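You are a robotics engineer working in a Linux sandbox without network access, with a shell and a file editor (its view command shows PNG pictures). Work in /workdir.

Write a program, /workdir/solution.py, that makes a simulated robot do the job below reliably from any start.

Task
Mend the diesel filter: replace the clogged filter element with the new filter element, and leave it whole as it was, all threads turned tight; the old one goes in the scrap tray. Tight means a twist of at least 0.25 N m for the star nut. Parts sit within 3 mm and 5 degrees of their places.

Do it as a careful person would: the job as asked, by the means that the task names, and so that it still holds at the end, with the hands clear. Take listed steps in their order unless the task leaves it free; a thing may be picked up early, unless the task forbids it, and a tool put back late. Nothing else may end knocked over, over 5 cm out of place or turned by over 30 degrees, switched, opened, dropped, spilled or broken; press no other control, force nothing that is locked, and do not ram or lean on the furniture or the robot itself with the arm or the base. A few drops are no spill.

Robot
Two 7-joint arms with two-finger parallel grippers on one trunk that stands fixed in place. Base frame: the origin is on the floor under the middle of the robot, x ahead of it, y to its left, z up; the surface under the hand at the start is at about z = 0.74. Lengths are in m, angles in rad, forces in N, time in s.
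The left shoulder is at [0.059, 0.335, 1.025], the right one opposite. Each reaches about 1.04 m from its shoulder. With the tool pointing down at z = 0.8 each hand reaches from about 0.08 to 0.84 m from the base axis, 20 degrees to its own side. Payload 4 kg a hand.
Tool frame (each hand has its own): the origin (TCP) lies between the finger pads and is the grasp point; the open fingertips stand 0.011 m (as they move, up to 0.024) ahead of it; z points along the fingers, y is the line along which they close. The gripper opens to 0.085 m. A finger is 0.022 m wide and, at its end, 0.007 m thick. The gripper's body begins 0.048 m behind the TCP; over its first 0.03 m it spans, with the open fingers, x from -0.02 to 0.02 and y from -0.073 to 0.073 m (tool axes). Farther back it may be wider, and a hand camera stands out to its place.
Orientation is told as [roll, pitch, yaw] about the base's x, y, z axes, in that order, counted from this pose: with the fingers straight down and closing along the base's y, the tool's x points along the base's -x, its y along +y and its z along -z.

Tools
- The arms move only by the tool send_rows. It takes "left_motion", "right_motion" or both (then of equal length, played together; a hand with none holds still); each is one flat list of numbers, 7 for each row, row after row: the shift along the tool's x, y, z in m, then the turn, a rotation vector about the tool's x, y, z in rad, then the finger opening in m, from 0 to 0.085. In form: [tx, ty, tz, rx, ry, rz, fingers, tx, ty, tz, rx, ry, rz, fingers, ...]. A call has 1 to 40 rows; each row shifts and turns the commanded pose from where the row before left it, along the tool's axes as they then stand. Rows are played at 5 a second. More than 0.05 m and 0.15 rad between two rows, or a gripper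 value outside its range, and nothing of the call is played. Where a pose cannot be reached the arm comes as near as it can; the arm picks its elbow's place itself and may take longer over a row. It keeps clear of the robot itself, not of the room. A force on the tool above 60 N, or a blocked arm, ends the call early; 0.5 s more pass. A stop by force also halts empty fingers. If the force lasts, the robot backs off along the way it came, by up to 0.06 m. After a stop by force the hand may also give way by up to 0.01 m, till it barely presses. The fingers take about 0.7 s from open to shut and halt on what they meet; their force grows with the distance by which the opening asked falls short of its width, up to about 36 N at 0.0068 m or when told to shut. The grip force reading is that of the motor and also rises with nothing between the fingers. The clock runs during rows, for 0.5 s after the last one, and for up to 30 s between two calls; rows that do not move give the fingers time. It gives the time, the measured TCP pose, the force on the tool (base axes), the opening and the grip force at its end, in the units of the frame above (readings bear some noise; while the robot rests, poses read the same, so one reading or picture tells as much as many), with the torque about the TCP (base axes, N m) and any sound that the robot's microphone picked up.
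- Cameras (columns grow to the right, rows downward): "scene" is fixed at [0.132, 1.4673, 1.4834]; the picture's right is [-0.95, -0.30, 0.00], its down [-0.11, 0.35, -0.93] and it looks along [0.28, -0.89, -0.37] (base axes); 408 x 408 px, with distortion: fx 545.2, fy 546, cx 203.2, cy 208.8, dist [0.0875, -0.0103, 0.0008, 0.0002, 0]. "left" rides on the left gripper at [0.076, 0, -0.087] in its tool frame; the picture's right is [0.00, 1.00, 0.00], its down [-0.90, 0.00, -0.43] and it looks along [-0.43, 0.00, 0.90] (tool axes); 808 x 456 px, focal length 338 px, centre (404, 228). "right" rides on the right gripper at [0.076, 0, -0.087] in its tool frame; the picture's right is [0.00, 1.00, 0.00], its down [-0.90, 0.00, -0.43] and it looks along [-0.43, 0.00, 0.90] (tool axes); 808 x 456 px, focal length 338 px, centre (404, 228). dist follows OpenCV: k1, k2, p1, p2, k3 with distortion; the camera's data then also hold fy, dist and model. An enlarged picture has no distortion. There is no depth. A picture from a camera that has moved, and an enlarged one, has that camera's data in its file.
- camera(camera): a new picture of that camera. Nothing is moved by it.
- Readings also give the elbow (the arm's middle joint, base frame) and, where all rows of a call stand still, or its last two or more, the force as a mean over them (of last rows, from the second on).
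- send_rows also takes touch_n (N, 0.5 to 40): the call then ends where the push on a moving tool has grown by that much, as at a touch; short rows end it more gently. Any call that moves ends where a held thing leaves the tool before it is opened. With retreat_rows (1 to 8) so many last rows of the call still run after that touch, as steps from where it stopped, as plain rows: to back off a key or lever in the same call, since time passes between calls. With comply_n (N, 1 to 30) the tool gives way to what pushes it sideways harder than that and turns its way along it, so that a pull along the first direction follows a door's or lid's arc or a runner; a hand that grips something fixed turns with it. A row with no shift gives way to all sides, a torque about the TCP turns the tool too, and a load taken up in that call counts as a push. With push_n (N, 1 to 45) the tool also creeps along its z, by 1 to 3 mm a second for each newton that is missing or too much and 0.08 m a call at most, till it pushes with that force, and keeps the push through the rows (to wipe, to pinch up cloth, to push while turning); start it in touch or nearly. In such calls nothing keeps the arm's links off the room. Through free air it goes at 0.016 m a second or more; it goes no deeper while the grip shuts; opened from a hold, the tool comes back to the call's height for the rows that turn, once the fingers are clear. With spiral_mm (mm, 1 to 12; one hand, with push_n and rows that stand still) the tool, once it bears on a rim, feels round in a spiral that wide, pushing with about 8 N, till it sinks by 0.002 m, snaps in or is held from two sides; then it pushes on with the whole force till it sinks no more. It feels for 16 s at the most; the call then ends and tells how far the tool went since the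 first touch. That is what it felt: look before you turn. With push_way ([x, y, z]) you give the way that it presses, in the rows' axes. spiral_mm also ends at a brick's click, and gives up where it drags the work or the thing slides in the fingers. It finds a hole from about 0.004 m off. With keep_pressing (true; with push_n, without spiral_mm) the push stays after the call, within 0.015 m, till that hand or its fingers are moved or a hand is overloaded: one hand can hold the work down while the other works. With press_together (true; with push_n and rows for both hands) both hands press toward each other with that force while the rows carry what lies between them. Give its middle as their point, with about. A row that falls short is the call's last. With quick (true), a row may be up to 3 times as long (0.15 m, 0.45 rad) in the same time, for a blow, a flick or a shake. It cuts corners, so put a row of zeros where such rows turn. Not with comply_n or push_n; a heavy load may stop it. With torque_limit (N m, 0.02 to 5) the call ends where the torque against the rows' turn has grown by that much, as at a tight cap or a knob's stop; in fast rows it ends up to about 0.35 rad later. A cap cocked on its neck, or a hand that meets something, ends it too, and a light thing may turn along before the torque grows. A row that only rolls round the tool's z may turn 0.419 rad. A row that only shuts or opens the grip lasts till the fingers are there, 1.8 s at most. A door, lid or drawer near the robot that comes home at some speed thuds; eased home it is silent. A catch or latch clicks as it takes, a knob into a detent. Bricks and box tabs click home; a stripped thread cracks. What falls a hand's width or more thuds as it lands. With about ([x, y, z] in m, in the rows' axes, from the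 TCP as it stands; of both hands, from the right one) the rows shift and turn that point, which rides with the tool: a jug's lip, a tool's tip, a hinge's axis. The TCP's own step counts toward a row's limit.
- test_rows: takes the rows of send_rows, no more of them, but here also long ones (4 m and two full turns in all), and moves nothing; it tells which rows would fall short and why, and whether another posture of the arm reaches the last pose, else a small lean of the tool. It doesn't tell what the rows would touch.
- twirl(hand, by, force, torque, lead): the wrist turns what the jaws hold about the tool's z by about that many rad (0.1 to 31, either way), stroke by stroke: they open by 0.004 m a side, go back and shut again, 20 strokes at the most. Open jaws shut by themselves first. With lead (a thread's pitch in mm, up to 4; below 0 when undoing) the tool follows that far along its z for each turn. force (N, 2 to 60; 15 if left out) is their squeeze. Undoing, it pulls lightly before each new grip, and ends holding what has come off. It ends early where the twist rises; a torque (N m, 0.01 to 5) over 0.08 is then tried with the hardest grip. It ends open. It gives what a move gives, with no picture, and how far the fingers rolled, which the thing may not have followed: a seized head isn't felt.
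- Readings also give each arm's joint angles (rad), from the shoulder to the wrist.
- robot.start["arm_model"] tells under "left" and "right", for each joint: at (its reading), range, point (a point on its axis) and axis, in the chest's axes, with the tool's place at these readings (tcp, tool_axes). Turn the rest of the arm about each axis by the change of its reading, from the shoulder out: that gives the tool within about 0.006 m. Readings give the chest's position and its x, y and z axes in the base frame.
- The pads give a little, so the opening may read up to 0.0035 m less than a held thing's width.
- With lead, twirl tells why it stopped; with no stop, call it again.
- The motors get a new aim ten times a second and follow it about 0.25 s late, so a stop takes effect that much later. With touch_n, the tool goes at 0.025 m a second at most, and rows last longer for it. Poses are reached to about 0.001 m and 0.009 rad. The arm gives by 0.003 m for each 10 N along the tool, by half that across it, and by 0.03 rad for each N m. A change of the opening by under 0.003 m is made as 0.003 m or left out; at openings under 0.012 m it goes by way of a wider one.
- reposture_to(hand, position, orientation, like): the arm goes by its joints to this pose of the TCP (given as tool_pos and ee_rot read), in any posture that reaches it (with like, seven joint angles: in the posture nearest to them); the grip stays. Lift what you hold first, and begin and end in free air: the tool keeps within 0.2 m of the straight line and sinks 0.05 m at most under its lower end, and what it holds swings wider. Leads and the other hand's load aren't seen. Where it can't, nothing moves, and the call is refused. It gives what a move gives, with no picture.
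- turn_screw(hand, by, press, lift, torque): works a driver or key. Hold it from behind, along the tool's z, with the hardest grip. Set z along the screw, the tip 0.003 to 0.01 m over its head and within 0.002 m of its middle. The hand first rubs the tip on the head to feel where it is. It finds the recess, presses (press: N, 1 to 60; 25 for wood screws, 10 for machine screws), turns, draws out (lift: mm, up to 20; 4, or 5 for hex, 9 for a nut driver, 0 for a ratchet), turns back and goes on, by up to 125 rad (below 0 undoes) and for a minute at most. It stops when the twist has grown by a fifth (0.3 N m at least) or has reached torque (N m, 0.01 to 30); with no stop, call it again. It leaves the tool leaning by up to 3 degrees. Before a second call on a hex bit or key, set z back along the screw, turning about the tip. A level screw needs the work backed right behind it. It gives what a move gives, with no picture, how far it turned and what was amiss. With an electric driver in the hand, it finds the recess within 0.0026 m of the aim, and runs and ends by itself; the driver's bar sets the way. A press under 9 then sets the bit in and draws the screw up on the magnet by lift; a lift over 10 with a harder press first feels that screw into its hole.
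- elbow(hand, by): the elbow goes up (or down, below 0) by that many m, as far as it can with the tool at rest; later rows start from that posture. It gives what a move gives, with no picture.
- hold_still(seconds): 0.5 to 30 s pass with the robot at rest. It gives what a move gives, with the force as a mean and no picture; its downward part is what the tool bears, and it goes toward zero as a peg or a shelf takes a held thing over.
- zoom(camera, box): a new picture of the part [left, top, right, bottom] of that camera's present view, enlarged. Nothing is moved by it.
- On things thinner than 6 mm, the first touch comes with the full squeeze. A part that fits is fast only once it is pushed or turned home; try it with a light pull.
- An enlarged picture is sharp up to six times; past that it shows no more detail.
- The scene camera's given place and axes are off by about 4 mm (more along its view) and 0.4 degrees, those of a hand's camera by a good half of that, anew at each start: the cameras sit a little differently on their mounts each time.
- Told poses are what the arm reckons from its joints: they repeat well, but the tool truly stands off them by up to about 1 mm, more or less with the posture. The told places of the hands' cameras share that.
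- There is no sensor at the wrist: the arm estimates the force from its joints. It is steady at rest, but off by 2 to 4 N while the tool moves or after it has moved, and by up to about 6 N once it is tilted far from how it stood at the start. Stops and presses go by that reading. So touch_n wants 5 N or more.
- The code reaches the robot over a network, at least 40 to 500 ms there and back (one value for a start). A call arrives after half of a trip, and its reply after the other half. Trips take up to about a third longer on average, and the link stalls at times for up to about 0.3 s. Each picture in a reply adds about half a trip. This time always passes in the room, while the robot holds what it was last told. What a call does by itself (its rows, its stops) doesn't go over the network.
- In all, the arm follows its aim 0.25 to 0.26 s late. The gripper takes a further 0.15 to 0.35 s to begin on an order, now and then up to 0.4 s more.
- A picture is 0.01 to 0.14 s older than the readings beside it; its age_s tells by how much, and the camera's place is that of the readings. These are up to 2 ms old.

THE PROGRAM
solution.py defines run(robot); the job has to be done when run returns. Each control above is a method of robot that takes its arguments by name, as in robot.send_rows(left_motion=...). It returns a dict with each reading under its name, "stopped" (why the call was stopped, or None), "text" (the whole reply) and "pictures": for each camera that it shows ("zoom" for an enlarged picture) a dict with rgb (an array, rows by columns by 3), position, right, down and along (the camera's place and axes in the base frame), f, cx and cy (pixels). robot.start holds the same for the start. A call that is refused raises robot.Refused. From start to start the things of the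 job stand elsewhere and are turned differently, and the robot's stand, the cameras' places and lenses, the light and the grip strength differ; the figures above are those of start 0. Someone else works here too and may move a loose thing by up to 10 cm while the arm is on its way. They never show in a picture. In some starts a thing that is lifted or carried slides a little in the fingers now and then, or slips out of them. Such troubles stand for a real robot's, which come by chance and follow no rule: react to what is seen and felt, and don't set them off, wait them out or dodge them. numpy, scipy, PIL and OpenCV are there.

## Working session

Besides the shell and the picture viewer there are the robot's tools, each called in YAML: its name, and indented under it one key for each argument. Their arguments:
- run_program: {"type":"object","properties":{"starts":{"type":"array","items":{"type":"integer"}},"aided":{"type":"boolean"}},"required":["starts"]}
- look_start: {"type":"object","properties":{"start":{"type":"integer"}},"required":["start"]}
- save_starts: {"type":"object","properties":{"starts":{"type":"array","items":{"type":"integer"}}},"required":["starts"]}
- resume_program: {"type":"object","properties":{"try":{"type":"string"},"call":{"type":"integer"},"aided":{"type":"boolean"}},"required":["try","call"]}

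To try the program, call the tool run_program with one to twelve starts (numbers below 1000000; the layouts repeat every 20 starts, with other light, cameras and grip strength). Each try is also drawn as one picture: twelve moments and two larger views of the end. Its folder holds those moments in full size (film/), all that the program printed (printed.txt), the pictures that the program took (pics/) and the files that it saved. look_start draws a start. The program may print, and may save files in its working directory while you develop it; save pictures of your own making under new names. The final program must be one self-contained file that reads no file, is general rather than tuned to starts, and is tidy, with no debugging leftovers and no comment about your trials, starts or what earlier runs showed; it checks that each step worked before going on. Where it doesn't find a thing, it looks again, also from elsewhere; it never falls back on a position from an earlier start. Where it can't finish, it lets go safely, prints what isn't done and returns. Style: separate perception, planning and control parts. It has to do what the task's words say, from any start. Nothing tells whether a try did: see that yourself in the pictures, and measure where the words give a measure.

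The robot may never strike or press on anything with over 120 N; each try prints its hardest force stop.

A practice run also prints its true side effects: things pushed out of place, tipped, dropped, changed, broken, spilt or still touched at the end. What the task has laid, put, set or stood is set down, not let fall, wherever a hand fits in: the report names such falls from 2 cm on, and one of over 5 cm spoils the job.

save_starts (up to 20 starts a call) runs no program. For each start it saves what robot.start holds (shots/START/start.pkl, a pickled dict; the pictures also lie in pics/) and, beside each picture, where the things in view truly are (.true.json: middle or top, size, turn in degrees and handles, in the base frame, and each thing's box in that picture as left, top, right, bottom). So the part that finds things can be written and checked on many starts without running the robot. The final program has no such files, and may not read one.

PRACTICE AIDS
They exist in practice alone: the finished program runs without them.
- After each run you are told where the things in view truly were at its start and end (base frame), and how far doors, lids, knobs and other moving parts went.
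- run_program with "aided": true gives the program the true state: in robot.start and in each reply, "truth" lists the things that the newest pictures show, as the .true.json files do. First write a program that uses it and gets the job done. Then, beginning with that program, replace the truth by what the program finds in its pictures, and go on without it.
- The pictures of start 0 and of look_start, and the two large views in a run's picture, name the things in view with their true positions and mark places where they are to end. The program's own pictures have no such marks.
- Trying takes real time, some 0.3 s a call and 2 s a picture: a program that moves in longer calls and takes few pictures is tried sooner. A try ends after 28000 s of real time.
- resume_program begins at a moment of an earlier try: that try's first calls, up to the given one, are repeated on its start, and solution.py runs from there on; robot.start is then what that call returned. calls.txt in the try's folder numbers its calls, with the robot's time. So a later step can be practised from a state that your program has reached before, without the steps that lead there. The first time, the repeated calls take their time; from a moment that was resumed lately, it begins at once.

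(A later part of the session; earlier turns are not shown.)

```bash
cd /workdir; ls; wc -l src/*; cat src/a_geometry.py src/b_models.py
```

```text
data
dev
pics
runs
shots
solution.py
src
start0
tab.py
   93 src/a_geometry.py
  162 src/b_models.py
  336 src/c_perception.py
  196 src/d_planning.py
  137 src/e_control.py
  513 src/f_job.py
 1437 total
"""Mend the diesel filter: fit the new element and put the clogged one in the scrap tray.

The left arm does the work, guided by its hand camera; the right arm stands aside.
Sections: geometry, part models, perception, planning, control, the job.
Lengths are in metres and angles in radians, unless a name says otherwise.
"""
from dataclasses import dataclass, replace
from functools import cache

import cv2
import numpy as np
from scipy.optimize import least_squares
from scipy.spatial.transform import Rotation

# ======================================================================================
# Geometry
# ======================================================================================

MM = 0.001
TURN = 2 * np.pi
UP = np.array([0.0, 0.0, 1.0])
TOOL_DOWN = np.diag([-1.0, 1.0, -1.0])


def rotation(vector):
    return Rotation.from_rotvec(vector).as_matrix()


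def rotation_vector(matrix):
    return Rotation.from_matrix(matrix).as_rotvec()


def unit(vectors):
    return vectors / np.maximum(np.linalg.norm(vectors, axis=-1, keepdims=True), 1e-12)


def at_height(point, z):
    return np.array([point[0], point[1], z])


def flat_distance(a, b):
    return float(np.hypot(a[0] - b[0], a[1] - b[1]))


def nearest_angle(angle, near, period=TURN):
    """The angle that equals `angle` up to whole periods and lies closest to `near`."""
    return angle + period * np.round((near - angle) / period)


class Pose:
    """A place `p` and axes `R`."""

    def __init__(self, p, R=np.eye(3)):
        self.p = np.array(p, float)
        self.R = np.array(R, float)

    @staticmethod
    def upright(p, yaw=0.0):
        return Pose(p, rotation(yaw * UP))

    @staticmethod
    def of_tool(p, yaw, tilt=0.0):
        """Fingers down, then leaned by `tilt` towards the heading `yaw`."""
        return Pose(p, rotation(yaw * UP) @ rotation([0, -tilt, 0]) @ TOOL_DOWN)

    @property
    def yaw(self):
        return float(np.arctan2(-self.R[0, 1], self.R[1, 1]))

    @property
    def lean(self):
        return float(np.arccos(np.clip(abs(self.R[2, 2]), 0, 1)))

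    def to_world(self, points):
        return np.asarray(points) @ self.R.T + self.p

    def to_local(self, points):
        return (np.asarray(points) - self.p) @ self.R

    def inverse(self):
        return Pose(-self.p @ self.R, self.R.T)

    def __matmul__(self, other):
        return Pose(self.to_world(other.p), self.R @ other.R)

    def shifted(self, shift):
        return Pose(self.p + shift, self.R)

    def nudged(self, change):
        """Shifted by change[:3] and turned in place by the rotation vector change[3:]."""
        return Pose(self.p + change[:3], rotation(change[3:]) @ self.R)


# ======================================================================================
# Part models. Figures are in millimetres, from the middle of the part's foot.
# ======================================================================================

def edge_loop(x, y, z, seen="top"):
    """Rows of (point, tangent, facing) along a closed, counter-clockwise outline.

    A sample shows when its facing points to the eye: from above ("top"), where the wall
    of the outline is in sight ("near") or where it is not ("far").
    """
    points = np.column_stack([x, y, np.full(len(x), z)]) * MM
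    tangents = unit(np.roll(points, -1, 0) - np.roll(points, 1, 0))
    outward = np.cross(tangents, UP)
    facing = {"top": 0 * outward + UP, "near": outward, "far": -outward}[seen]
    return np.hstack([points, tangents, facing])


def ring(radius, z, seen="top"):
    angles = np.linspace(0, TURN, int(np.clip(2.5 * radius, 24, 80)), endpoint=False)
    return edge_loop(radius * np.cos(angles), radius * np.sin(angles), z, seen)


def star(z, seen="top"):
    angles = np.linspace(0, TURN, 100, endpoint=False)
    radius = sum(c * np.cos(5 * k * angles) for k, c in enumerate(STAR))
    return edge_loop(radius * np.cos(angles), radius * np.sin(angles), z, seen)


def rectangle(half_x, half_y, z, seen="top"):
    run = np.linspace(-0.88, 0.88, 24)
    one = np.ones_like(run)
    loop = edge_loop(half_x * np.r_[one, -run, -one, run], half_y * np.r_[run, one, -run, -one], z, seen)
    return loop.reshape(4, -1, 9)[:, 1:-1].reshape(-1, 9)


def wall(*profile):
    """A grid of points and normals on the round wall with this rising (radius, z) profile."""
    profile = np.array(profile, float) * MM
    run = np.r_[0, np.cumsum(np.linalg.norm(np.diff(profile, axis=0), axis=1))]
    steps = np.linspace(0, run[-1], max(3, int(run[-1] / (2.5 * MM))))
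    radius, z = (np.interp(steps, run, column) for column in profile.T)
    angles = np.linspace(0, TURN, 73)[:, None]
    cos, sin = np.cos(angles), np.sin(angles)
    dr, dz = np.gradient(radius), np.gradient(z)
    return (np.stack([radius * cos, radius * sin, z + 0 * cos], -1),
            unit(np.stack([dz * cos, dz * sin, -dr + 0 * cos], -1)))


def patch(radii, z):
    """Points on a part's surface at which its colour is read."""
    return np.vstack([ring(radius, z)[::3, :3] for radius in radii])


class Shape:
    """What a camera sees of a part: edges, round walls, and the solid that hides things."""

    def __init__(self, loops, walls=(), solid=((0, 0), (0, 1))):
        self.loops = np.vstack(loops)
        self.walls = list(walls)
        radius, z = np.array(solid, float).T * MM
        self.levels = np.arange(z[0], z[-1] + 0.1 * MM, MM)
        self.radii = np.interp(self.levels, z, radius)

    def under(self, other, height, with_edges):
        """This shape with another standing in it on the same axis, `height` up."""
        lift = height * UP
        loops = [self.loops, other.loops + np.r_[lift, np.zeros(6)]] if with_edges else [self.loops]
        levels = np.arange(self.levels[0], max(self.levels[-1], other.levels[-1] + height) + 0.1 * MM, MM)
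        radii = np.maximum(np.interp(levels, self.levels, self.radii, 0, 0),
                           np.interp(levels - height, other.levels, other.radii, 0, 0))
        return Shape(loops, self.walls + [(grid + lift, normals) for grid, normals in other.walls],
                     np.column_stack([radii, levels]) / MM)

    def edges(self, eye):
        """Points and tangents of the edges that face `eye`, all in the part's frame."""
        loops = self.loops[np.sum(self.loops[:, 6:] * (eye - self.loops[:, :3]), 1) > 0]
        points, tangents = [loops[:, :3]], [loops[:, 3:6]]
        for grid, normals in self.walls:
            facing = np.sum(normals * (eye - grid), -1)
            for a, b in ((np.s_[:-1], np.s_[1:]), (np.s_[:, :-1], np.s_[:, 1:])):
                turns = facing[a] * facing[b] < 0
                share = (facing[a][turns] / (facing[a] - facing[b])[turns])[:, None]
                point = grid[a][turns] * (1 - share) + grid[b][turns] * share
                normal = normals[a][turns] * (1 - share) + normals[b][turns] * share
                points.append(point)
                tangents.append(unit(np.cross(normal, eye - point)))
        return np.vstack(points), np.vstack(tangents)

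    def hides(self, points, eye, margin):
        """Which points the solid, grown by `margin`, hides from `eye` (in the part's frame)."""
        rays = eye - points
        share = (self.levels - points[:, 2:]) / np.where(abs(rays[:, 2:]) < MM, MM, rays[:, 2:])
        off_axis = np.hypot(points[:, :1] + share * rays[:, :1], points[:, 1:2] + share * rays[:, 1:2])
        between = (share * np.linalg.norm(rays, axis=1, keepdims=True) > MM) & (share < 1)
        return np.any(between & (off_axis < self.radii + margin), 1)


@dataclass(eq=False, repr=False)
class Part:
    """A thing of the job: its shape, where and what its colour is, and how it is gripped."""
    name: str
    shape: Shape
    patch: np.ndarray
    colour: str
    height: float
    radius: float
    period: float = 0.0         # yaw after which it looks the same; 0 for round parts
    seat: float = 0.0           # its foot above the filter's foot when it is in place
    grip_height: float = 0.0    # the TCP above its foot
    grip_width: float = 0.0
    mouth: float = 0.0          # the stud's tip above its foot when the tip meets its hole
    least_support: float = 0.48     # share of its visible edges that a picture has to confirm
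    least_visible: float = 0.4      # share of its edges that has to be in sight


STAR = (18.63, 2.68, -0.56, 0.13)
DOME_WALL = [(33.7, 12)] + [(16 + 17.7 * np.cos(a), 56.7 + 19.7 * np.sin(a)) for a in np.linspace(0, np.pi / 2, 12)]
CARTRIDGE = Shape([ring(28, 80), ring(4.3, 80), ring(27.6, 0, "near")], [wall((27.5, 6), (27.5, 74))],
                  [(27.3, 0), (27.3, 79)])

BOARD = Part("board", Shape([rectangle(160, 400, 12)]), rectangle(120, 340, 12)[:, :3], "wood",
             12 * MM, 430 * MM, period=TURN / 2)
TRAY = Part("scrap tray", Shape([rectangle(64, 74, 2, "near"), rectangle(65, 75, 29, "far")]),
            rectangle(56, 66, 24)[::3, :3], "red", 30 * MM, 95 * MM, period=TURN / 2, least_visible=0.3)
BOWL = Part("filter bowl",
            Shape([rectangle(59.8, 85, 0, "near"), rectangle(60, 85, 10.7, "far"), ring(35.5, 75), ring(38.3, 75),
                   ring(41, 75, "far"), ring(3, 165)],
                  solid=[(38, 12), (38, 64), (41, 66), (41, 74), (4, 74.1), (4, 164)]),
            rectangle(54, 79, 11)[::2, :3], "blue", 165 * MM, 100 * MM, period=TURN / 2, least_visible=0.2)
OLD_ELEMENT = Part("clogged element", CARTRIDGE, patch((12, 22), 80), "dark", 80 * MM, 28 * MM,
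                   seat=26 * MM, grip_height=77 * MM, grip_width=56 * MM)
NEW_ELEMENT = Part("new element", CARTRIDGE, patch((12, 22), 80), "brass", 80 * MM, 28 * MM,
                   seat=26 * MM, grip_height=85 * MM, grip_width=56 * MM)
PLATE = Part("pressure plate",
             Shape([ring(24, 13), ring(20.9, 13), ring(23.5, 2, "near")],
                   solid=[(23, 0), (23, 12), (12, 12.1), (12, 30)]),
             patch((22.5,), 13), "brass", 30 * MM, 24 * MM,
             seat=106 * MM, grip_height=23 * MM, grip_width=47 * MM, least_support=0.58)
DOME = Part("dome",
            Shape([ring(41, 8.3, "near"), ring(41, 10.2, "far"), ring(15.3, 85), ring(4.3, 85)], [wall(*DOME_WALL)],
                  [(33, 0), (33, 8), (41, 8.3), (41, 10.2), *DOME_WALL, (15.3, 84.5)]),
            patch((25,), 73), "green", 85 * MM, 41 * MM,
            seat=69 * MM, grip_height=98 * MM, grip_width=31.5 * MM, mouth=72 * MM, least_visible=0.3)
NUT = Part("star nut", Shape([star(25)], solid=[(8, 0), (8, 12), (21, 12.1), (21, 24)]),
           patch((5, 12), 25), "dark", 25 * MM, 22 * MM,
           period=TURN / 5, seat=154 * MM, grip_height=30 * MM, grip_width=39.6 * MM, least_visible=0.6)

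SPRING_COIL = ring(10.3, 29)[:, :3]     # the spring's top coil, from the foot of the plate that carries it
NUT_PITCH = 1.25 * MM
NUT_TRAVEL = 7.5 * MM                   # from its seat to the thread's start
NUT_OFF_CENTRE = 1.3 * MM               # held by one lobe against two, its axis lies this far off the TCP
TRAY_FLOOR = 4 * MM


def assembly(mounted):
    """The bowl with these parts in place, as one part. The nut's turn is left open."""
    shape = BOWL.shape
    for part in mounted:
        shape = shape.under(part.shape, part.seat, with_edges=part is not NUT)
    return replace(BOWL, shape=shape, height=max([BOWL.height] + [part.seat + part.height for part in mounted]))
```

```bash
cd /workdir; cat src/c_perception.py
```

```text
# ======================================================================================
# Perception
# ======================================================================================

@dataclass
class Body:
    """A shape at a pose; `slack` is how far a fit may shift and turn it (0 holds it fixed)."""
    shape: Shape
    pose: Pose
    slack: tuple = (0,) * 6


class View:
    """A picture and its camera. For a hand camera, `tool` and `opening` place the fingers,
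    and `mount` is the camera's shift and turn from its told place, in the tool's axes."""

    def __init__(self, picture, tool=None, opening=0.0, mount=np.zeros(6)):
        self.rgb = cv2.GaussianBlur(picture["rgb"].astype(np.float32), (0, 0), 0.8)
        self.told = Pose(picture["position"], np.column_stack([picture[k] for k in ("right", "down", "along")]))
        self.focal = picture["f"]
        self.centre = np.array([picture["cx"], picture["cy"]])
        self.tool = tool
        self.set_mount(mount)
        self.clear = np.zeros(self.rgb.shape[:2], np.uint8)
        self.clear[3:-3, 3:-3] = 1
        if tool is not None:
            for corners in finger_blocks(opening):
                outline = cv2.convexHull(self.project(tool.to_world(corners)).astype(np.int32))
                cv2.fillConvexPoly(self.clear, outline, 0)

    def camera_with(self, mount):
        if self.tool is None:
            return self.told
        return self.told.nudged((np.reshape(mount, (2, 3)) @ self.tool.R.T).ravel())

    def set_mount(self, mount):
        self.mount = np.array(mount)
        self.camera = self.camera_with(mount)

    def project(self, points, camera=None):
        local = (camera or self.camera).to_local(points)
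        return local[..., :2] / np.maximum(local[..., 2:], 0.01) * self.focal + self.centre

    def pixel_size(self, point):
        return float(np.linalg.norm(point - self.camera.p)) / self.focal

    def shows(self, pixels):
        return sample(self.clear, pixels, cv2.INTER_NEAREST) > 0

    def normals(self, points, tangents):
        along = unit(self.project(points + 0.1 * MM * tangents) - self.project(points))
        return np.stack([-along[..., 1], along[..., 0]], -1)

    def nearest_edges(self, pixels, normals, reach):
        """Offset along each normal to the likeliest edge within `reach` pixels, and its contrast."""
        steps = np.arange(-np.ceil(reach) - 1.5, np.ceil(reach) + 1.6, 0.5)
        colours = sample(self.rgb, pixels[:, None] + steps[:, None] * normals[:, None])
        contrast = np.linalg.norm(colours[:, 2:] - colours[:, :-2], axis=2) / (colours[:, 1:-1].mean(2) + 40)
        before, middle, after = contrast[:, :-2], contrast[:, 1:-1], contrast[:, 2:]
        steps = steps[2:-2]
        merit = (middle >= before) * (middle > after) * middle / (middle + 0.1) * np.exp(-(steps / reach) ** 2)
        best = np.arange(len(pixels)), merit.argmax(1)
        bend = np.minimum(before[best] - 2 * middle[best] + after[best], -1e-6)
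        offsets = steps[best[1]] + np.clip(0.25 * (before[best] - after[best]) / bend, -0.5, 0.5)
        return offsets, middle[best] * (merit[best] > 0)

    def edge_directions(self, blur):
        """Per pixel, the doubled angle of the edge normal as a vector, long for clear edges."""
        smooth = cv2.GaussianBlur(self.rgb, (0, 0), max(0.4, 0.4 * blur))
        dx, dy = (cv2.Sobel(smooth, -1, *order) / (8 * (smooth.mean(2, keepdims=True) + 40))
                  for order in ((1, 0), (0, 1)))
        doubled = np.dstack([(dx * dx - dy * dy).sum(2), (2 * dx * dy).sum(2)])
        doubled /= np.linalg.norm(doubled, axis=2, keepdims=True) + 0.06 ** 2
        return cv2.GaussianBlur(doubled * self.clear[..., None], (0, 0), 0.7 * blur)


def sample(image, pixels, how=cv2.INTER_LINEAR):
    """The image's values at any array of (column, row) places; 0 outside."""
    places = np.asarray(pixels, np.float32).reshape(-1, 2)
    padded = np.pad(places, ((0, 512 - len(places) % 512), (0, 0))).reshape(-1, 512, 2)
    values = cv2.remap(image, padded, None, how).reshape(-1, *image.shape[2:])
    return values[:len(places)].reshape(np.shape(pixels)[:-1] + image.shape[2:])


def finger_blocks(opening):
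    """Corners, in the tool's frame, of the blocks that enclose the fingers and their links."""
    pad = opening / 2 / MM
    tip = 8 + 13 * np.sqrt(max(0.0, 1 - (opening / 0.086) ** 2))
    sections = np.array([(tip + 1, 12, pad - 1, pad + 9), (tip - 12, 13, pad - 1, pad + 16),
                         (tip - 36, 14, pad - 1, pad + 20), (tip - 38, 21, pad - 6, pad + 25),
                         (-55, 22, 0, 75)])
    for side in (1, -1):
        for pair in zip(sections, sections[1:]):
            yield MM * np.array([(x, side * y, z) for z, half, *span in pair for x in (-half, half) for y in span])


def in_sight(points, view, screens):
    """Which points the picture shows, with these bodies in the way."""
    seen = view.shows(view.project(points))
    for screen in screens:
        seen &= ~screen.shape.hides(screen.pose.to_local(points), screen.pose.to_local(view.camera.p), 1.5 * MM)
    return seen


def facing_edges(body, view):
    """The body's edge points and tangents that it doesn't itself hide, in the base frame."""
    eye = body.pose.to_local(view.camera.p)
    points, tangents = body.shape.edges(eye)
    free = ~body.shape.hides(points, eye, -0.5 * MM)
    return body.pose.to_world(points[free]), tangents[free] @ body.pose.R.T


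def facing_patch(part, pose, view):
    """The points for reading the part's colour that it doesn't itself hide, in the base frame."""
    return pose.to_world(part.patch[~part.shape.hides(part.patch, pose.to_local(view.camera.p), -3 * MM)])


def match_edges(body, view, screens, reach):
    """Pairs the body's visible edge points with edges of the picture up to `reach` away."""
    points, tangents = facing_edges(body, view)
    seen = in_sight(points, view, screens)
    points, normals = points[seen], view.normals(points[seen], tangents[seen])
    pixels = view.project(points)
    offsets, contrast = view.nearest_edges(pixels, normals, max(2.0, reach / view.pixel_size(body.pose.p)))
    return body.pose.to_local(points), normals, np.sum(pixels * normals, 1) + offsets, offsets, contrast


def fit(bodies, views, screens=(), reaches=(2 * MM, MM, 0.6 * MM), mount_slack=(0,) * 6):
    """Moves the bodies, and the camera's mount if it has slack, onto the pictures' edges."""
    starts = [body.pose for body in bodies]
    mount = views[0].mount
    slack = np.array([body.slack for body in bodies] + [mount_slack], float)

    def changes(scaled):
        change = np.zeros_like(slack)
        change[slack > 0] = scaled * slack[slack > 0]
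        return change

    def misfit(scaled):
        change = changes(scaled)
        errors = []
        for index, view, (points, normals, found, _, contrast) in matches:
            pixels = view.project(starts[index].nudged(change[index]).to_world(points),
                                  view.camera_with(mount + change[-1]))
            error = np.sum(pixels * normals, 1) - found
            errors.append(np.sign(error) * np.sqrt(np.log1p((error / softness) ** 2)) * contrast / (contrast + 0.1))
        return np.concatenate(errors + [scaled])

    scaled = np.zeros(np.count_nonzero(slack))
    for reach in reaches:
        softness = max(0.7, 0.4 * reach / views[0].pixel_size(starts[0].p))
        matches = [(index, view, match_edges(body, view, [*screens, *bodies[:index], *bodies[index + 1:]], reach))
                   for index, body in enumerate(bodies) for view in views]
        scaled = least_squares(misfit, scaled, x_scale="jac", ftol=1e-4, max_nfev=15).x
        change = changes(scaled)
        for body, start, step in zip(bodies, starts, change):
            body.pose = start.nudged(step)
        for view in views:
            view.set_mount(mount + change[-1])


def support(body, view, screens=()):
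    """The share of the body's visible edge that the picture confirms, and the share visible."""
    _, _, _, offsets, contrast = match_edges(body, view, screens, MM)
    close = abs(offsets) < max(1.0, 0.35 * MM / view.pixel_size(body.pose.p))
    confirmed = np.sum(close * np.clip(contrast / 0.06 - 0.5, 0, 1))
    return confirmed / max(len(offsets), 20), len(offsets) / max(len(facing_edges(body, view)[0]), 1)


class Palette:
    """Tells the colours of the job apart by their tint against that of the wooden board."""

    RANGES = {"wood": (-0.08, 0.25, -0.25, 0.3), "brass": (-0.35, -0.06, -0.6, -0.03),
              "dark": (-0.3, -0.08, 0.14, 0.45), "green": (-2, -0.35, -0.4, 0.3),
              "blue": (-2, -0.3, 0.45, 2), "red": (0.4, 3, -0.2, 0.6)}

    def __init__(self):
        self.wood = np.array([0.2, -0.37])

    @staticmethod
    def tint(colours):
        return np.log((colours[..., ::2] + 4) / (colours[..., 1:2] + 4))

    def adapt(self, view, board):
        pixels = view.project(board.to_world(BOARD.patch))
        self.wood = np.median(self.tint(sample(view.rgb, pixels[view.shows(pixels)])), 0)

    def mask(self, colour, view):
        """Where the picture has this colour. Brass also counts where it glares."""
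        red, blue = np.moveaxis(self.tint(view.rgb) - self.wood, -1, 0)
        low_red, high_red, low_blue, high_blue = self.RANGES[colour]
        within = (low_red < red) & (red < high_red) & (low_blue < blue) & (blue < high_blue)
        glare = view.rgb[..., :2].min(-1) > min(235, 1.7 * np.median(view.rgb[..., 1]))
        return np.float32(within | glare if colour == "brass" else within & ~glare) * view.clear


class Finder:
    """Finds parts in one picture, in which the bodies `screens` may hide them."""

    def __init__(self, view, palette, screens=()):
        self.view, self.screens = view, list(screens)
        self.mask = cache(lambda colour: palette.mask(colour, view))
        self.directions = cache(view.edge_directions)

    def locate(self, part, guess, radius, spread=0.0, lean=0.0):
        """The part's pose within `radius` and `spread` (of yaw) of the guess, or None."""
        spread = min(spread, part.period / 2)
        found = []
        for pose in self._candidates(part, guess, radius, spread, 4 if radius > 20 * MM else 1):
            body = Body(part.shape, pose, (10 * MM, 10 * MM, 3 * MM, lean, lean, 0.2 if part.period else 0))
            fit([body], [self.view], self.screens)
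            found.append(body.pose)
        return self.best(part, found)

    def best(self, part, poses):
        """Of these poses (or None), the one that the picture confirms best; None if it confirms none."""
        merits = [(self.merit(part, pose), pose) for pose in poses if pose is not None]
        merit, pose = max(merits, key=lambda entry: entry[0], default=(0, None))
        return pose if merit > 0 else None

    def merit(self, part, pose):
        """How well the picture confirms the part at this pose; 0 where it doesn't."""
        confirmed, visible = support(Body(part.shape, pose), self.view, self.screens)
        points = facing_patch(part, pose, self.view)
        points = points[in_sight(points, self.view, self.screens)]
        coloured = np.sum(sample(self.mask(part.colour), self.view.project(points))) / max(len(points), 3)
        sure = confirmed > part.least_support and visible > part.least_visible and coloured > 0.45
        return confirmed * np.sqrt(visible) * sure

    def _candidates(self, part, guess, radius, spread, count):
        """The best poses of a grid search by colour and edge direction, narrowed step by step."""
        pixel = self.view.pixel_size(guess.p)
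        step = max(min(radius / 20, part.radius / 8), min(1.5 * pixel, radius / 4))
        run = np.arange(-round(radius / step), round(radius / step) + 1) * step
        x, y = np.meshgrid(run, run)
        cells = guess.p + np.dstack([x, y, 0 * x])[np.hypot(x, y) <= radius + step / 2]
        turns = min(7, int(np.ceil(spread * part.radius / max(step, 2 * MM))))
        axes = [rotation(yaw * UP) @ guess.R for yaw in np.linspace(-spread, spread, 2 * turns + 1)]
        directions = self.directions(max(round(step / pixel), 1))
        scores = np.array([self._scores(part, Pose(guess.p, R), cells, directions) for R in axes])
        for _ in range(count):
            turn, cell = np.unravel_index(scores.argmax(), scores.shape)
            if scores[turn, cell] <= 0:
                return
            pose = Pose(cells[cell], axes[turn])
            scores[max(turn - 2, 0):turn + 3, np.linalg.norm(cells - pose.p, axis=1) < max(3 * step, 10 * MM)] = 0
            if step > 1.6 * pixel:
                yield from self._candidates(part, pose, 3 * step, 1.2 * spread / max(turns, 1), 1)
            else:
                yield pose

    def _scores(self, part, pose, cells, directions):
        view, shifts = self.view, (cells - pose.p)[:, None]
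        patch_points = facing_patch(part, pose, view)[::1 + len(part.patch) // 24] + shifts
        colour = sample(self.mask(part.colour), view.project(patch_points)).mean(1)
        likely = colour > min(0.4, 0.6 * colour.max())
        points, tangents = facing_edges(Body(part.shape, pose), view)
        stride = 1 + len(points) // 100
        points = points[::stride] + shifts[likely]
        x, y = np.moveaxis(view.normals(points, tangents[::stride]), -1, 0)
        found = sample(directions, view.project(points))
        scores = np.zeros(len(cells))
        scores[likely] = np.mean(found[..., 0] * (x * x - y * y) + found[..., 1] * 2 * x * y, 1) + 0.15 * colour[likely]
        return scores

    def locate_held(self, part, guess, closing_axis):
        """The pose of a part in the fingers, which may have swung about their closing axis."""
        middle = part.grip_height * UP
        for swing in (0, 0.1, -0.1, 0.2, -0.2, 0.35, -0.35):
            axes = rotation(swing * closing_axis) @ guess.R
            pose = self.locate(part, Pose(guess.to_world(middle) - axes @ middle, axes), 8 * MM, 0.3, lean=0.1)
            if pose is None:
                continue
            if np.linalg.norm(pose.R[:, 2] - guess.R[:, 2]) * part.height < 0.8 * MM:
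                unswung = rotation(np.cross(pose.R[:, 2], guess.R[:, 2])) @ pose.R
                return self.locate(part, Pose(pose.p, unswung), 2 * MM) or pose
            return pose
        return None

    def share(self, colour, points):
        """For each row of points: how many of them show, and how many show this colour (as shares)."""
        seen = in_sight(points.reshape(-1, 3), self.view, self.screens).reshape(points.shape[:-1])
        return seen.mean(-1), np.mean(seen * sample(self.mask(colour), self.view.project(points)), -1)


class Eye:
    """The hand camera of an arm."""

    def __init__(self, robot, arm):
        self.robot, self.arm = robot, arm
        self.palette = Palette()
        self.mount = np.zeros(6)
        self.first = View(robot.start["pictures"][arm.side], arm.pose, arm.width)
        self.in_tool = arm.pose.inverse() @ self.first.told

    def look(self, screens=(), close_on=None):
        """A Finder for a new picture: the whole one, or one enlarged on the body `close_on`."""
        box = self._box_round(close_on) if close_on else None
        if box:
            picture = self.robot.zoom(camera=self.arm.side, box=box)["pictures"]["zoom"]
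        else:
            picture = self.robot.camera(camera=self.arm.side)["pictures"][self.arm.side]
        return Finder(View(picture, self.arm.pose, self.arm.width, self.mount), self.palette, screens)

    def _box_round(self, body):
        size = np.array(self.first.rgb.shape[1::-1])
        pixels = self.first.project(body.pose.to_world(body.shape.loops[:, :3]), self.arm.pose @ self.in_tool)
        low, high = np.clip(pixels.min(0) - 25, 0, size), np.clip(pixels.max(0) + 25, 0, size)
        share = max(np.max((high - low) / size), 0.45)
        if share > 0.9:
            return None
        corner = np.clip((low + high - share * size) / 2, 0, (1 - share) * size)
        return [int(value) for value in (*corner, *(corner + share * size))]

    def calibrate(self, sightings, mounted, foot_height):
        """Sets the camera's mount from (finder, filter pose) pairs taken with the wrist turned
        differently, and gives the filter's pose. Only the true mount lets them all agree."""
        views = [finder.view for finder, _ in sightings]
        middle = at_height(np.mean([pose.p for _, pose in sightings], 0), foot_height)
        shift = np.mean([(middle - pose.p) @ finder.view.tool.R for finder, pose in sightings], 0)
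        for view in views:
            view.set_mount(np.r_[shift, 0, 0, 0])
        mount_slack = (3 * MM,) * 3 + (0.004,) * 3
        standing = (5 * MM, 5 * MM, 0.2 * MM, 0, 0, 0.1)
        bodies = [Body(assembly(mounted).shape, Pose(middle, sightings[0][1].R), standing)]
        fit(bodies, views, reaches=np.array([4, 2.5, 1.5, 1]) * MM, mount_slack=mount_slack)
        nut = Finder(views[-1], self.palette).locate(NUT, bodies[0].pose.shifted(NUT.seat * UP), 6 * MM, TURN)
        if nut is not None:
            bodies = [Body(assembly(mounted[:-1]).shape, bodies[0].pose, standing),
                      Body(NUT.shape, Pose(at_height(nut.p, foot_height + NUT.seat), nut.R), standing)]
            fit(bodies, views, mount_slack=mount_slack)
        self.mount = views[0].mount
        self.first.set_mount(self.mount)
        return bodies[0].pose
```

```bash
cd /workdir; cat src/d_planning.py src/e_control.py
```

```text
# ======================================================================================
# Planning
# ======================================================================================

BENCH_HEIGHT = 0.74
SHOULDERS = {"left": np.array([0.059, 0.335, 1.025]), "right": np.array([0.059, -0.335, 1.025])}
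WRIST_BEHIND_TCP = 0.31
WRIST_REACH = (0.31, 0.715)     # least and greatest distance of the wrist from the shoulder
YAW_RANGE = (0.35, 5.95)        # the left tool's yaw, counted from its heading, that the last joint allows
TRAY_TILT = 0.55                # the tray lies beyond the reach of an upright hand
STUD_CLEARANCE = 7 * MM


class Scene:
    """What is known of the bench: the filter, the parts mounted on it, and the loose things."""

    def __init__(self, filter_pose):
        self.filter = filter_pose
        self.mounted = [OLD_ELEMENT, PLATE, DOME, NUT]
        self.board = None
        self.places = {part: self.seat(part) for part in self.mounted}
        self.taken_spots = []

    @property
    def stud_tip(self):
        return self.filter.p + BOWL.height * UP

    def seat(self, part):
        return Pose(self.filter.p + part.seat * UP)

    def move_filter(self, pose):
        self.filter = pose
        for part in self.mounted:
            self.places[part] = Pose(at_height(pose.p, self.places[part].p[2]), self.places[part].R)

    def remove(self, part):
        self.places.pop(part, None)
        if part in self.mounted:
            self.mounted.remove(part)

    def record(self, part, pose):
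        self.remove(part)
        self.places[part] = pose
        if flat_distance(pose.p, self.filter.p) < 6 * MM:
            self.mounted.append(part)

    def is_seated(self, part):
        return part in self.mounted and abs(self.places[part].p[2] - self.seat(part).p[2]) < 2.2 * MM

    def loose(self, but=None):
        return [(part, pose) for part, pose in self.places.items() if part not in self.mounted and part is not but]

    def screens(self, but=None):
        """The bodies that can hide the part `but` from a camera."""
        bodies = [Body(part.shape, pose) for part, pose in self.loose(but)]
        if but is not BOWL:
            bodies.append(Body(assembly([part for part in self.mounted if part is not but]).shape, self.filter))
        return bodies

    def posts(self, but=None):
        """Rows of (x, y, radius, top) for upright cylinders that enclose all things but one."""
        posts = [(*pose.p[:2], part.radius, pose.p[2] + part.height) for part, pose in self.loose(but)]
        if but not in self.mounted:
            x, y, z = self.filter.p
            posts += [(x, y, BOWL.radius, z + 45 * MM), (x, y, DOME.radius, z + NUT.seat + NUT.height)]
        return np.array(posts + [(*spot[:2], 30 * MM, spot[2] + 0.09) for spot in self.taken_spots]).reshape(-1, 4)

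    def inside_board(self, points):
        """How far each point lies inside the board's edge; below 0 outside it."""
        return np.min(BOARD.shape.loops[:, :2].max(0) - abs(self.board.to_local(points)[..., :2]), -1)

    def in_tray(self, point):
        return bool(np.all(abs(self.places[TRAY].to_local(point)[:2]) < TRAY.shape.loops[:, :2].max(0) - 15 * MM))


def heading(point, side="left"):
    return float(np.arctan2(*(point - SHOULDERS[side])[1::-1]))


def within_reach(tool):
    """The tool's pose, drawn level towards or away from the left shoulder as far as reach demands."""
    wrist = tool.p - WRIST_BEHIND_TCP * tool.R[:, 2] - SHOULDERS["left"]
    level = at_height(wrist, 0)
    limits = np.sqrt(np.maximum(np.square(WRIST_REACH) - wrist[2] ** 2, 0.25 ** 2))
    return tool.shifted(unit(level) * np.clip(np.linalg.norm(level), *limits) - level)


def easy_yaw(point):
    """The yaw that leaves the last joint in the middle of its range."""
    return heading(point) + TURN / 2


def viewpoints(point):
    """Poses from which the hand camera overlooks this place and its surroundings."""
    for turn, height in ((-1.5, 1.03), (1.5, 1.03), (0.0, 1.12)):
        yield within_reach(Pose.of_tool(at_height(point, height), easy_yaw(point) + turn))


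def sweep_points():
    """Places whose surroundings together cover the bench in front of the robot."""
    return [np.array([x, y, BENCH_HEIGHT]) for x, y in ((0.5, 0.1), (0.45, 0.4), (0.7, 0.2), (0.5, -0.2))]


def calibration_poses(scene):
    for turn, sideways, height in ((2.1, 0.02, 0.975), (0.0, -0.02, 0.995), (-2.1, 0.02, 0.975)):
        tool = Pose.of_tool(at_height(scene.filter.p, height), easy_yaw(scene.filter.p) + turn)
        yield within_reach(tool.shifted(sideways * tool.R[:, 1]))


def aside_pose(scene, right_yaw, right_point):
    """Where the right hand waits, with its wrist a little farther from its stop."""
    point = np.array([0.28, np.clip(scene.filter.p[1] - 0.42, -0.55, -0.25), 1.15])
    twist = right_yaw - heading(right_point, "right") + TURN / 2
    return Pose.of_tool(point, heading(point, "right") - TURN / 2 + np.clip(twist, -2.4, 2.4))


def open_width(part):
    return min(part.grip_width + 22 * MM, 85 * MM)


def grasp_pose(part, pose, yaw):
    """The tool's pose for holding the part, at about this yaw."""
    point = pose.p + part.grip_height * UP
    if part is NUT:
        yaw = nearest_angle(pose.yaw - TURN / 4, yaw, TURN / 10)
        lobe_side = np.cos(5 * (yaw + TURN / 4 - pose.yaw))
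        point = point + lobe_side * NUT_OFF_CENTRE * np.array([-np.sin(yaw), np.cos(yaw), 0])
    return Pose.of_tool(point, yaw, TRAY_TILT if part is OLD_ELEMENT else 0.0)


def pose_in_hand(part, pose, tool):
    """Where the part comes to lie in the tool's frame when the pads close on it."""
    local = tool.inverse() @ pose
    axes = rotation(np.cross(local.R[:, 2], unit(local.R[:, 2] * [1, 0, 1]))) @ local.R
    across = np.sign(local.p[1]) * NUT_OFF_CENTRE if part is NUT else 0.0
    return Pose([local.p[0], across, local.p[2]], axes)


def hand_clearance(tool, opening, posts):
    """The least gap between the hand, taken as a set of balls, and the posts."""
    finger = opening / 2 + 5 * MM
    balls = np.array([(0, side * y, z, r) for side in (1, -1) for y, z, r in
                      ((finger, 0.008, 0.013), (finger + 0.008, -0.02, 0.018), (0.05, -0.06, 0.026))]
                     + [(0, 0, -0.1, 0.05), (0.08, 0, -0.095, 0.035)])
    centres = tool.to_world(balls[:, :3])[:, None]
    beside = np.linalg.norm(centres[..., :2] - posts[:, :2], axis=-1) - posts[:, 2]
    above = centres[..., 2] - posts[:, 3]
    return float(np.min(np.hypot(np.maximum(beside, 0), np.maximum(above, 0)) - balls[:, 3:], initial=1.0))


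def choose_yaw(scene, part, pose):
    """The yaw at which the hand holds the part at this pose with most room about it."""
    if part is OLD_ELEMENT:
        return heading(pose.p) + 0.5
    posts = scene.posts(but=part)

    def merit(turn):
        gap = hand_clearance(grasp_pose(part, pose, easy_yaw(pose.p) + turn), open_width(part), posts)
        return min(gap, 0.025) - 0.002 * abs(turn)

    return easy_yaw(pose.p) + max(np.linspace(-2.4, 2.4, 25), key=merit)


def carrying_pose(part, in_hand, foot, yaw):
    """The tool's pose that has the held part stand upright with its foot at this point."""
    axes = Pose.of_tool(foot, yaw, TRAY_TILT if part is OLD_ELEMENT else 0.0).R
    axis = axes @ in_hand.R[:, 2]
    axes = rotation(unit(np.cross(axis, UP)) * np.arccos(np.clip(axis[2], -1, 1))) @ axes
    return Pose(foot - axes @ in_hand.p, axes)


def parking_spot(scene, part, overviews):
    """A level place of bare wood near the filter, well clear of all things; None if none was seen."""
    x, y = np.meshgrid(*[np.arange(-0.4, 0.41, 0.02)] * 2)
    spots = at_height(scene.filter.p, BENCH_HEIGHT) + np.column_stack([x.ravel(), y.ravel(), 0 * x.ravel()])
    inside = scene.inside_board(spots)
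    spots[inside > 0, 2] += BOARD.height
    reach = np.linalg.norm((spots - SHOULDERS["left"])[:, :2], axis=1)
    surroundings = spots[:, None] + patch((20, 40, 60), 0)
    bare = np.max([finder.share("wood", surroundings)[1] for finder in overviews], 0) > 0.85
    usable = (bare & (abs(inside) > part.radius + 20 * MM) & (reach > 0.33)
              & (reach < max(flat_distance(scene.filter.p, SHOULDERS["left"]), 0.55)))
    tray = scene.places[TRAY].p
    way_to_tray = tray + 0.13 * unit(SHOULDERS["left"] - tray)
    posts = np.vstack([scene.posts(but=part), [*way_to_tray[:2], 0.05, 0]])
    gap = np.min(np.linalg.norm(spots[:, None, :2] - posts[:, :2], axis=-1) - posts[:, 2], 1)
    usable &= gap > part.radius + 30 * MM
    merit = np.minimum(gap, 0.12) - 0.2 * np.linalg.norm((spots - scene.filter.p)[:, :2], axis=1)
    return spots[usable][merit[usable].argmax()] if usable.any() else None


def scrap_spot(scene):
    tray = at_height(scene.places[TRAY].p, BENCH_HEIGHT + BOARD.height + TRAY_FLOOR)
    return tray + 12 * MM * unit(at_height(SHOULDERS["left"] - tray, 0))


# ======================================================================================
# Control
# ======================================================================================

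class Setback(Exception):
    """A step didn't work, and may be tried again."""


class Unfinished(Exception):
    """The job can't go on."""


class Arm:
    """Moves one arm by rows, and keeps track of the pose that it was last told (`aim`)."""

    def __init__(self, robot, side):
        self.robot, self.side = robot, side
        self.reading = robot.start
        self.aim = self.pose
        self.opening = min(self.width, 85 * MM)

    def _read(self, name):
        return self.reading[f"{self.side}_{name}"]

    @property
    def pose(self):
        return Pose(self._read("tool_pos"), Rotation.from_euler("xyz", self._read("ee_rot")).as_matrix() @ TOOL_DOWN)

    @property
    def width(self):
        return self._read("width")

    @property
    def yaw(self):
        """The aim's yaw, with whole turns counted as the last joint is wound."""
        return nearest_angle(self.aim.yaw, self._yaw_at(self.aim.p, self._read("joint angles")[-1]))

    def _yaw_at(self, point, last_joint):
        return heading(point, self.side) + (TURN / 2 - last_joint) * (1 if self.side == "left" else -1)

    def _play(self, rows, **options):
        """Plays rows, and tells whether they were stopped by the touch or twist asked for."""
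        pivot = np.array(options.get("about", (0.0, 0.0, 0.0)))
        for first in range(0, len(rows), 40):
            batch = np.array(rows[first:first + 40], float)
            self.reading = self.robot.send_rows(**{f"{self.side}_motion": batch.ravel().tolist()}, **options)
            self.opening = batch[-1, 6]
            stopped = self.reading["stopped"] or ""
            fell_short = "out of reach" in self.reading["text"]
            if stopped or fell_short or "push_n" in options:
                self.aim = self.pose
                if "left the tool" in stopped:
                    raise Setback("the part slipped out of the fingers")
                if fell_short or (stopped and not options):
                    raise Setback(stopped or "a pose was out of reach")
                return bool(stopped)
            for row in batch:
                self.aim = self.aim @ Pose(pivot + row[:3], rotation(row[3:6])) @ Pose(-pivot)
        return False

    def _still(self, count):
        return [[0.0] * 6 + [self.opening]] * count

    def _rows_to(self, target, step):
        """Rows along the straight line to the target, turning the way that the wrist can."""
        start_yaw = self.yaw
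        turn = nearest_angle(target.yaw, self._yaw_at(target.p, 0.0)) - start_yaw
        start_lean = rotation(-start_yaw * UP) @ self.aim.R
        lean = rotation_vector(start_lean.T @ rotation(-target.yaw * UP) @ target.R)
        shift = target.p - self.aim.p
        count = int(np.ceil(max(np.linalg.norm(shift) / step, (abs(turn) + np.linalg.norm(lean)) / 0.14, 1)))
        rows, axes = [], self.aim.R
        for share in np.arange(1, count + 1) / count:
            following = rotation((start_yaw + share * turn) * UP) @ start_lean @ rotation(share * lean)
            rows.append([*(shift / count @ axes), *rotation_vector(axes.T @ following), self.opening])
            axes = following
        return rows

    def move(self, target, step=0.03, rest=0):
        self._play(self._rows_to(target, step) + self._still(rest))

    def feel(self, distance, force, step=4 * MM):
        """Goes straight up (or down, below 0) till it meets this force. Tells whether it did."""
        start = self.aim
        touched = self._play(self._rows_to(start.shifted(distance * UP), step), touch_n=force)
        if touched:
            self.aim = Pose(at_height(start.p, self.pose.p[2]), start.R)
        return touched

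    def rise_to(self, height):
        if self.aim.p[2] < height - MM:
            self.move(Pose(at_height(self.aim.p, height), self.aim.R))

    def travel(self, target, safe_height, step=0.035):
        """Goes up, across at the safe height or above, and down to the target."""
        if np.linalg.norm(self.pose.p - self.aim.p) > 3 * MM:
            self.aim = self.pose
        if flat_distance(self.aim.p, target.p) > 15 * MM or abs(nearest_angle(target.yaw - self.yaw, 0)) > 0.5:
            for pose in (self.aim, target):
                if pose.p[2] < safe_height - MM:
                    self.move(within_reach(Pose(at_height(pose.p, safe_height), pose.R)), step)
        self.move(target, step, rest=1)

    def settle(self, target, point=np.zeros(3), tolerance=0.4 * MM):
        """Goes to the target, and trims the aim until this point of the tool is level with it."""
        self.move(target, 0.01, rest=1)
        for _ in range(3):
            error = (target.to_world(point) - self.pose.to_world(point)) * [1, 1, 0]
            if np.linalg.norm(error) < tolerance:
                break
            self.move(self.aim.shifted(0.6 * error), rest=1)

    def set_fingers(self, opening):
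        if abs(opening - self.opening) > MM:
            self._play([[0.0] * 6 + [opening]])

    def roll(self, angle, pivot, advance=0.0, **options):
        """Turns about the tool's z through the pivot (clockwise from above), advancing along it."""
        count = int(np.ceil(abs(angle) / (0.13 if advance or options else 0.41)))
        row = [0, 0, advance / count, 0, 0, angle / count, self.opening]
        return self._play([row] * count, about=[float(value) for value in pivot], **options)

    def feel_for_hole(self):
        self._play(self._still(2), push_n=7, spiral_mm=3)

    def wait(self, seconds):
        self.reading = self.robot.hold_still(seconds=seconds)

    def twist(self, readings=5):
        """The mean torque about the vertical that resists a clockwise turn."""
        torques = []
        for _ in range(readings):
            self.wait(0.5)
            torques.append(self._read("moment")[2])
        return float(np.mean(torques))
```

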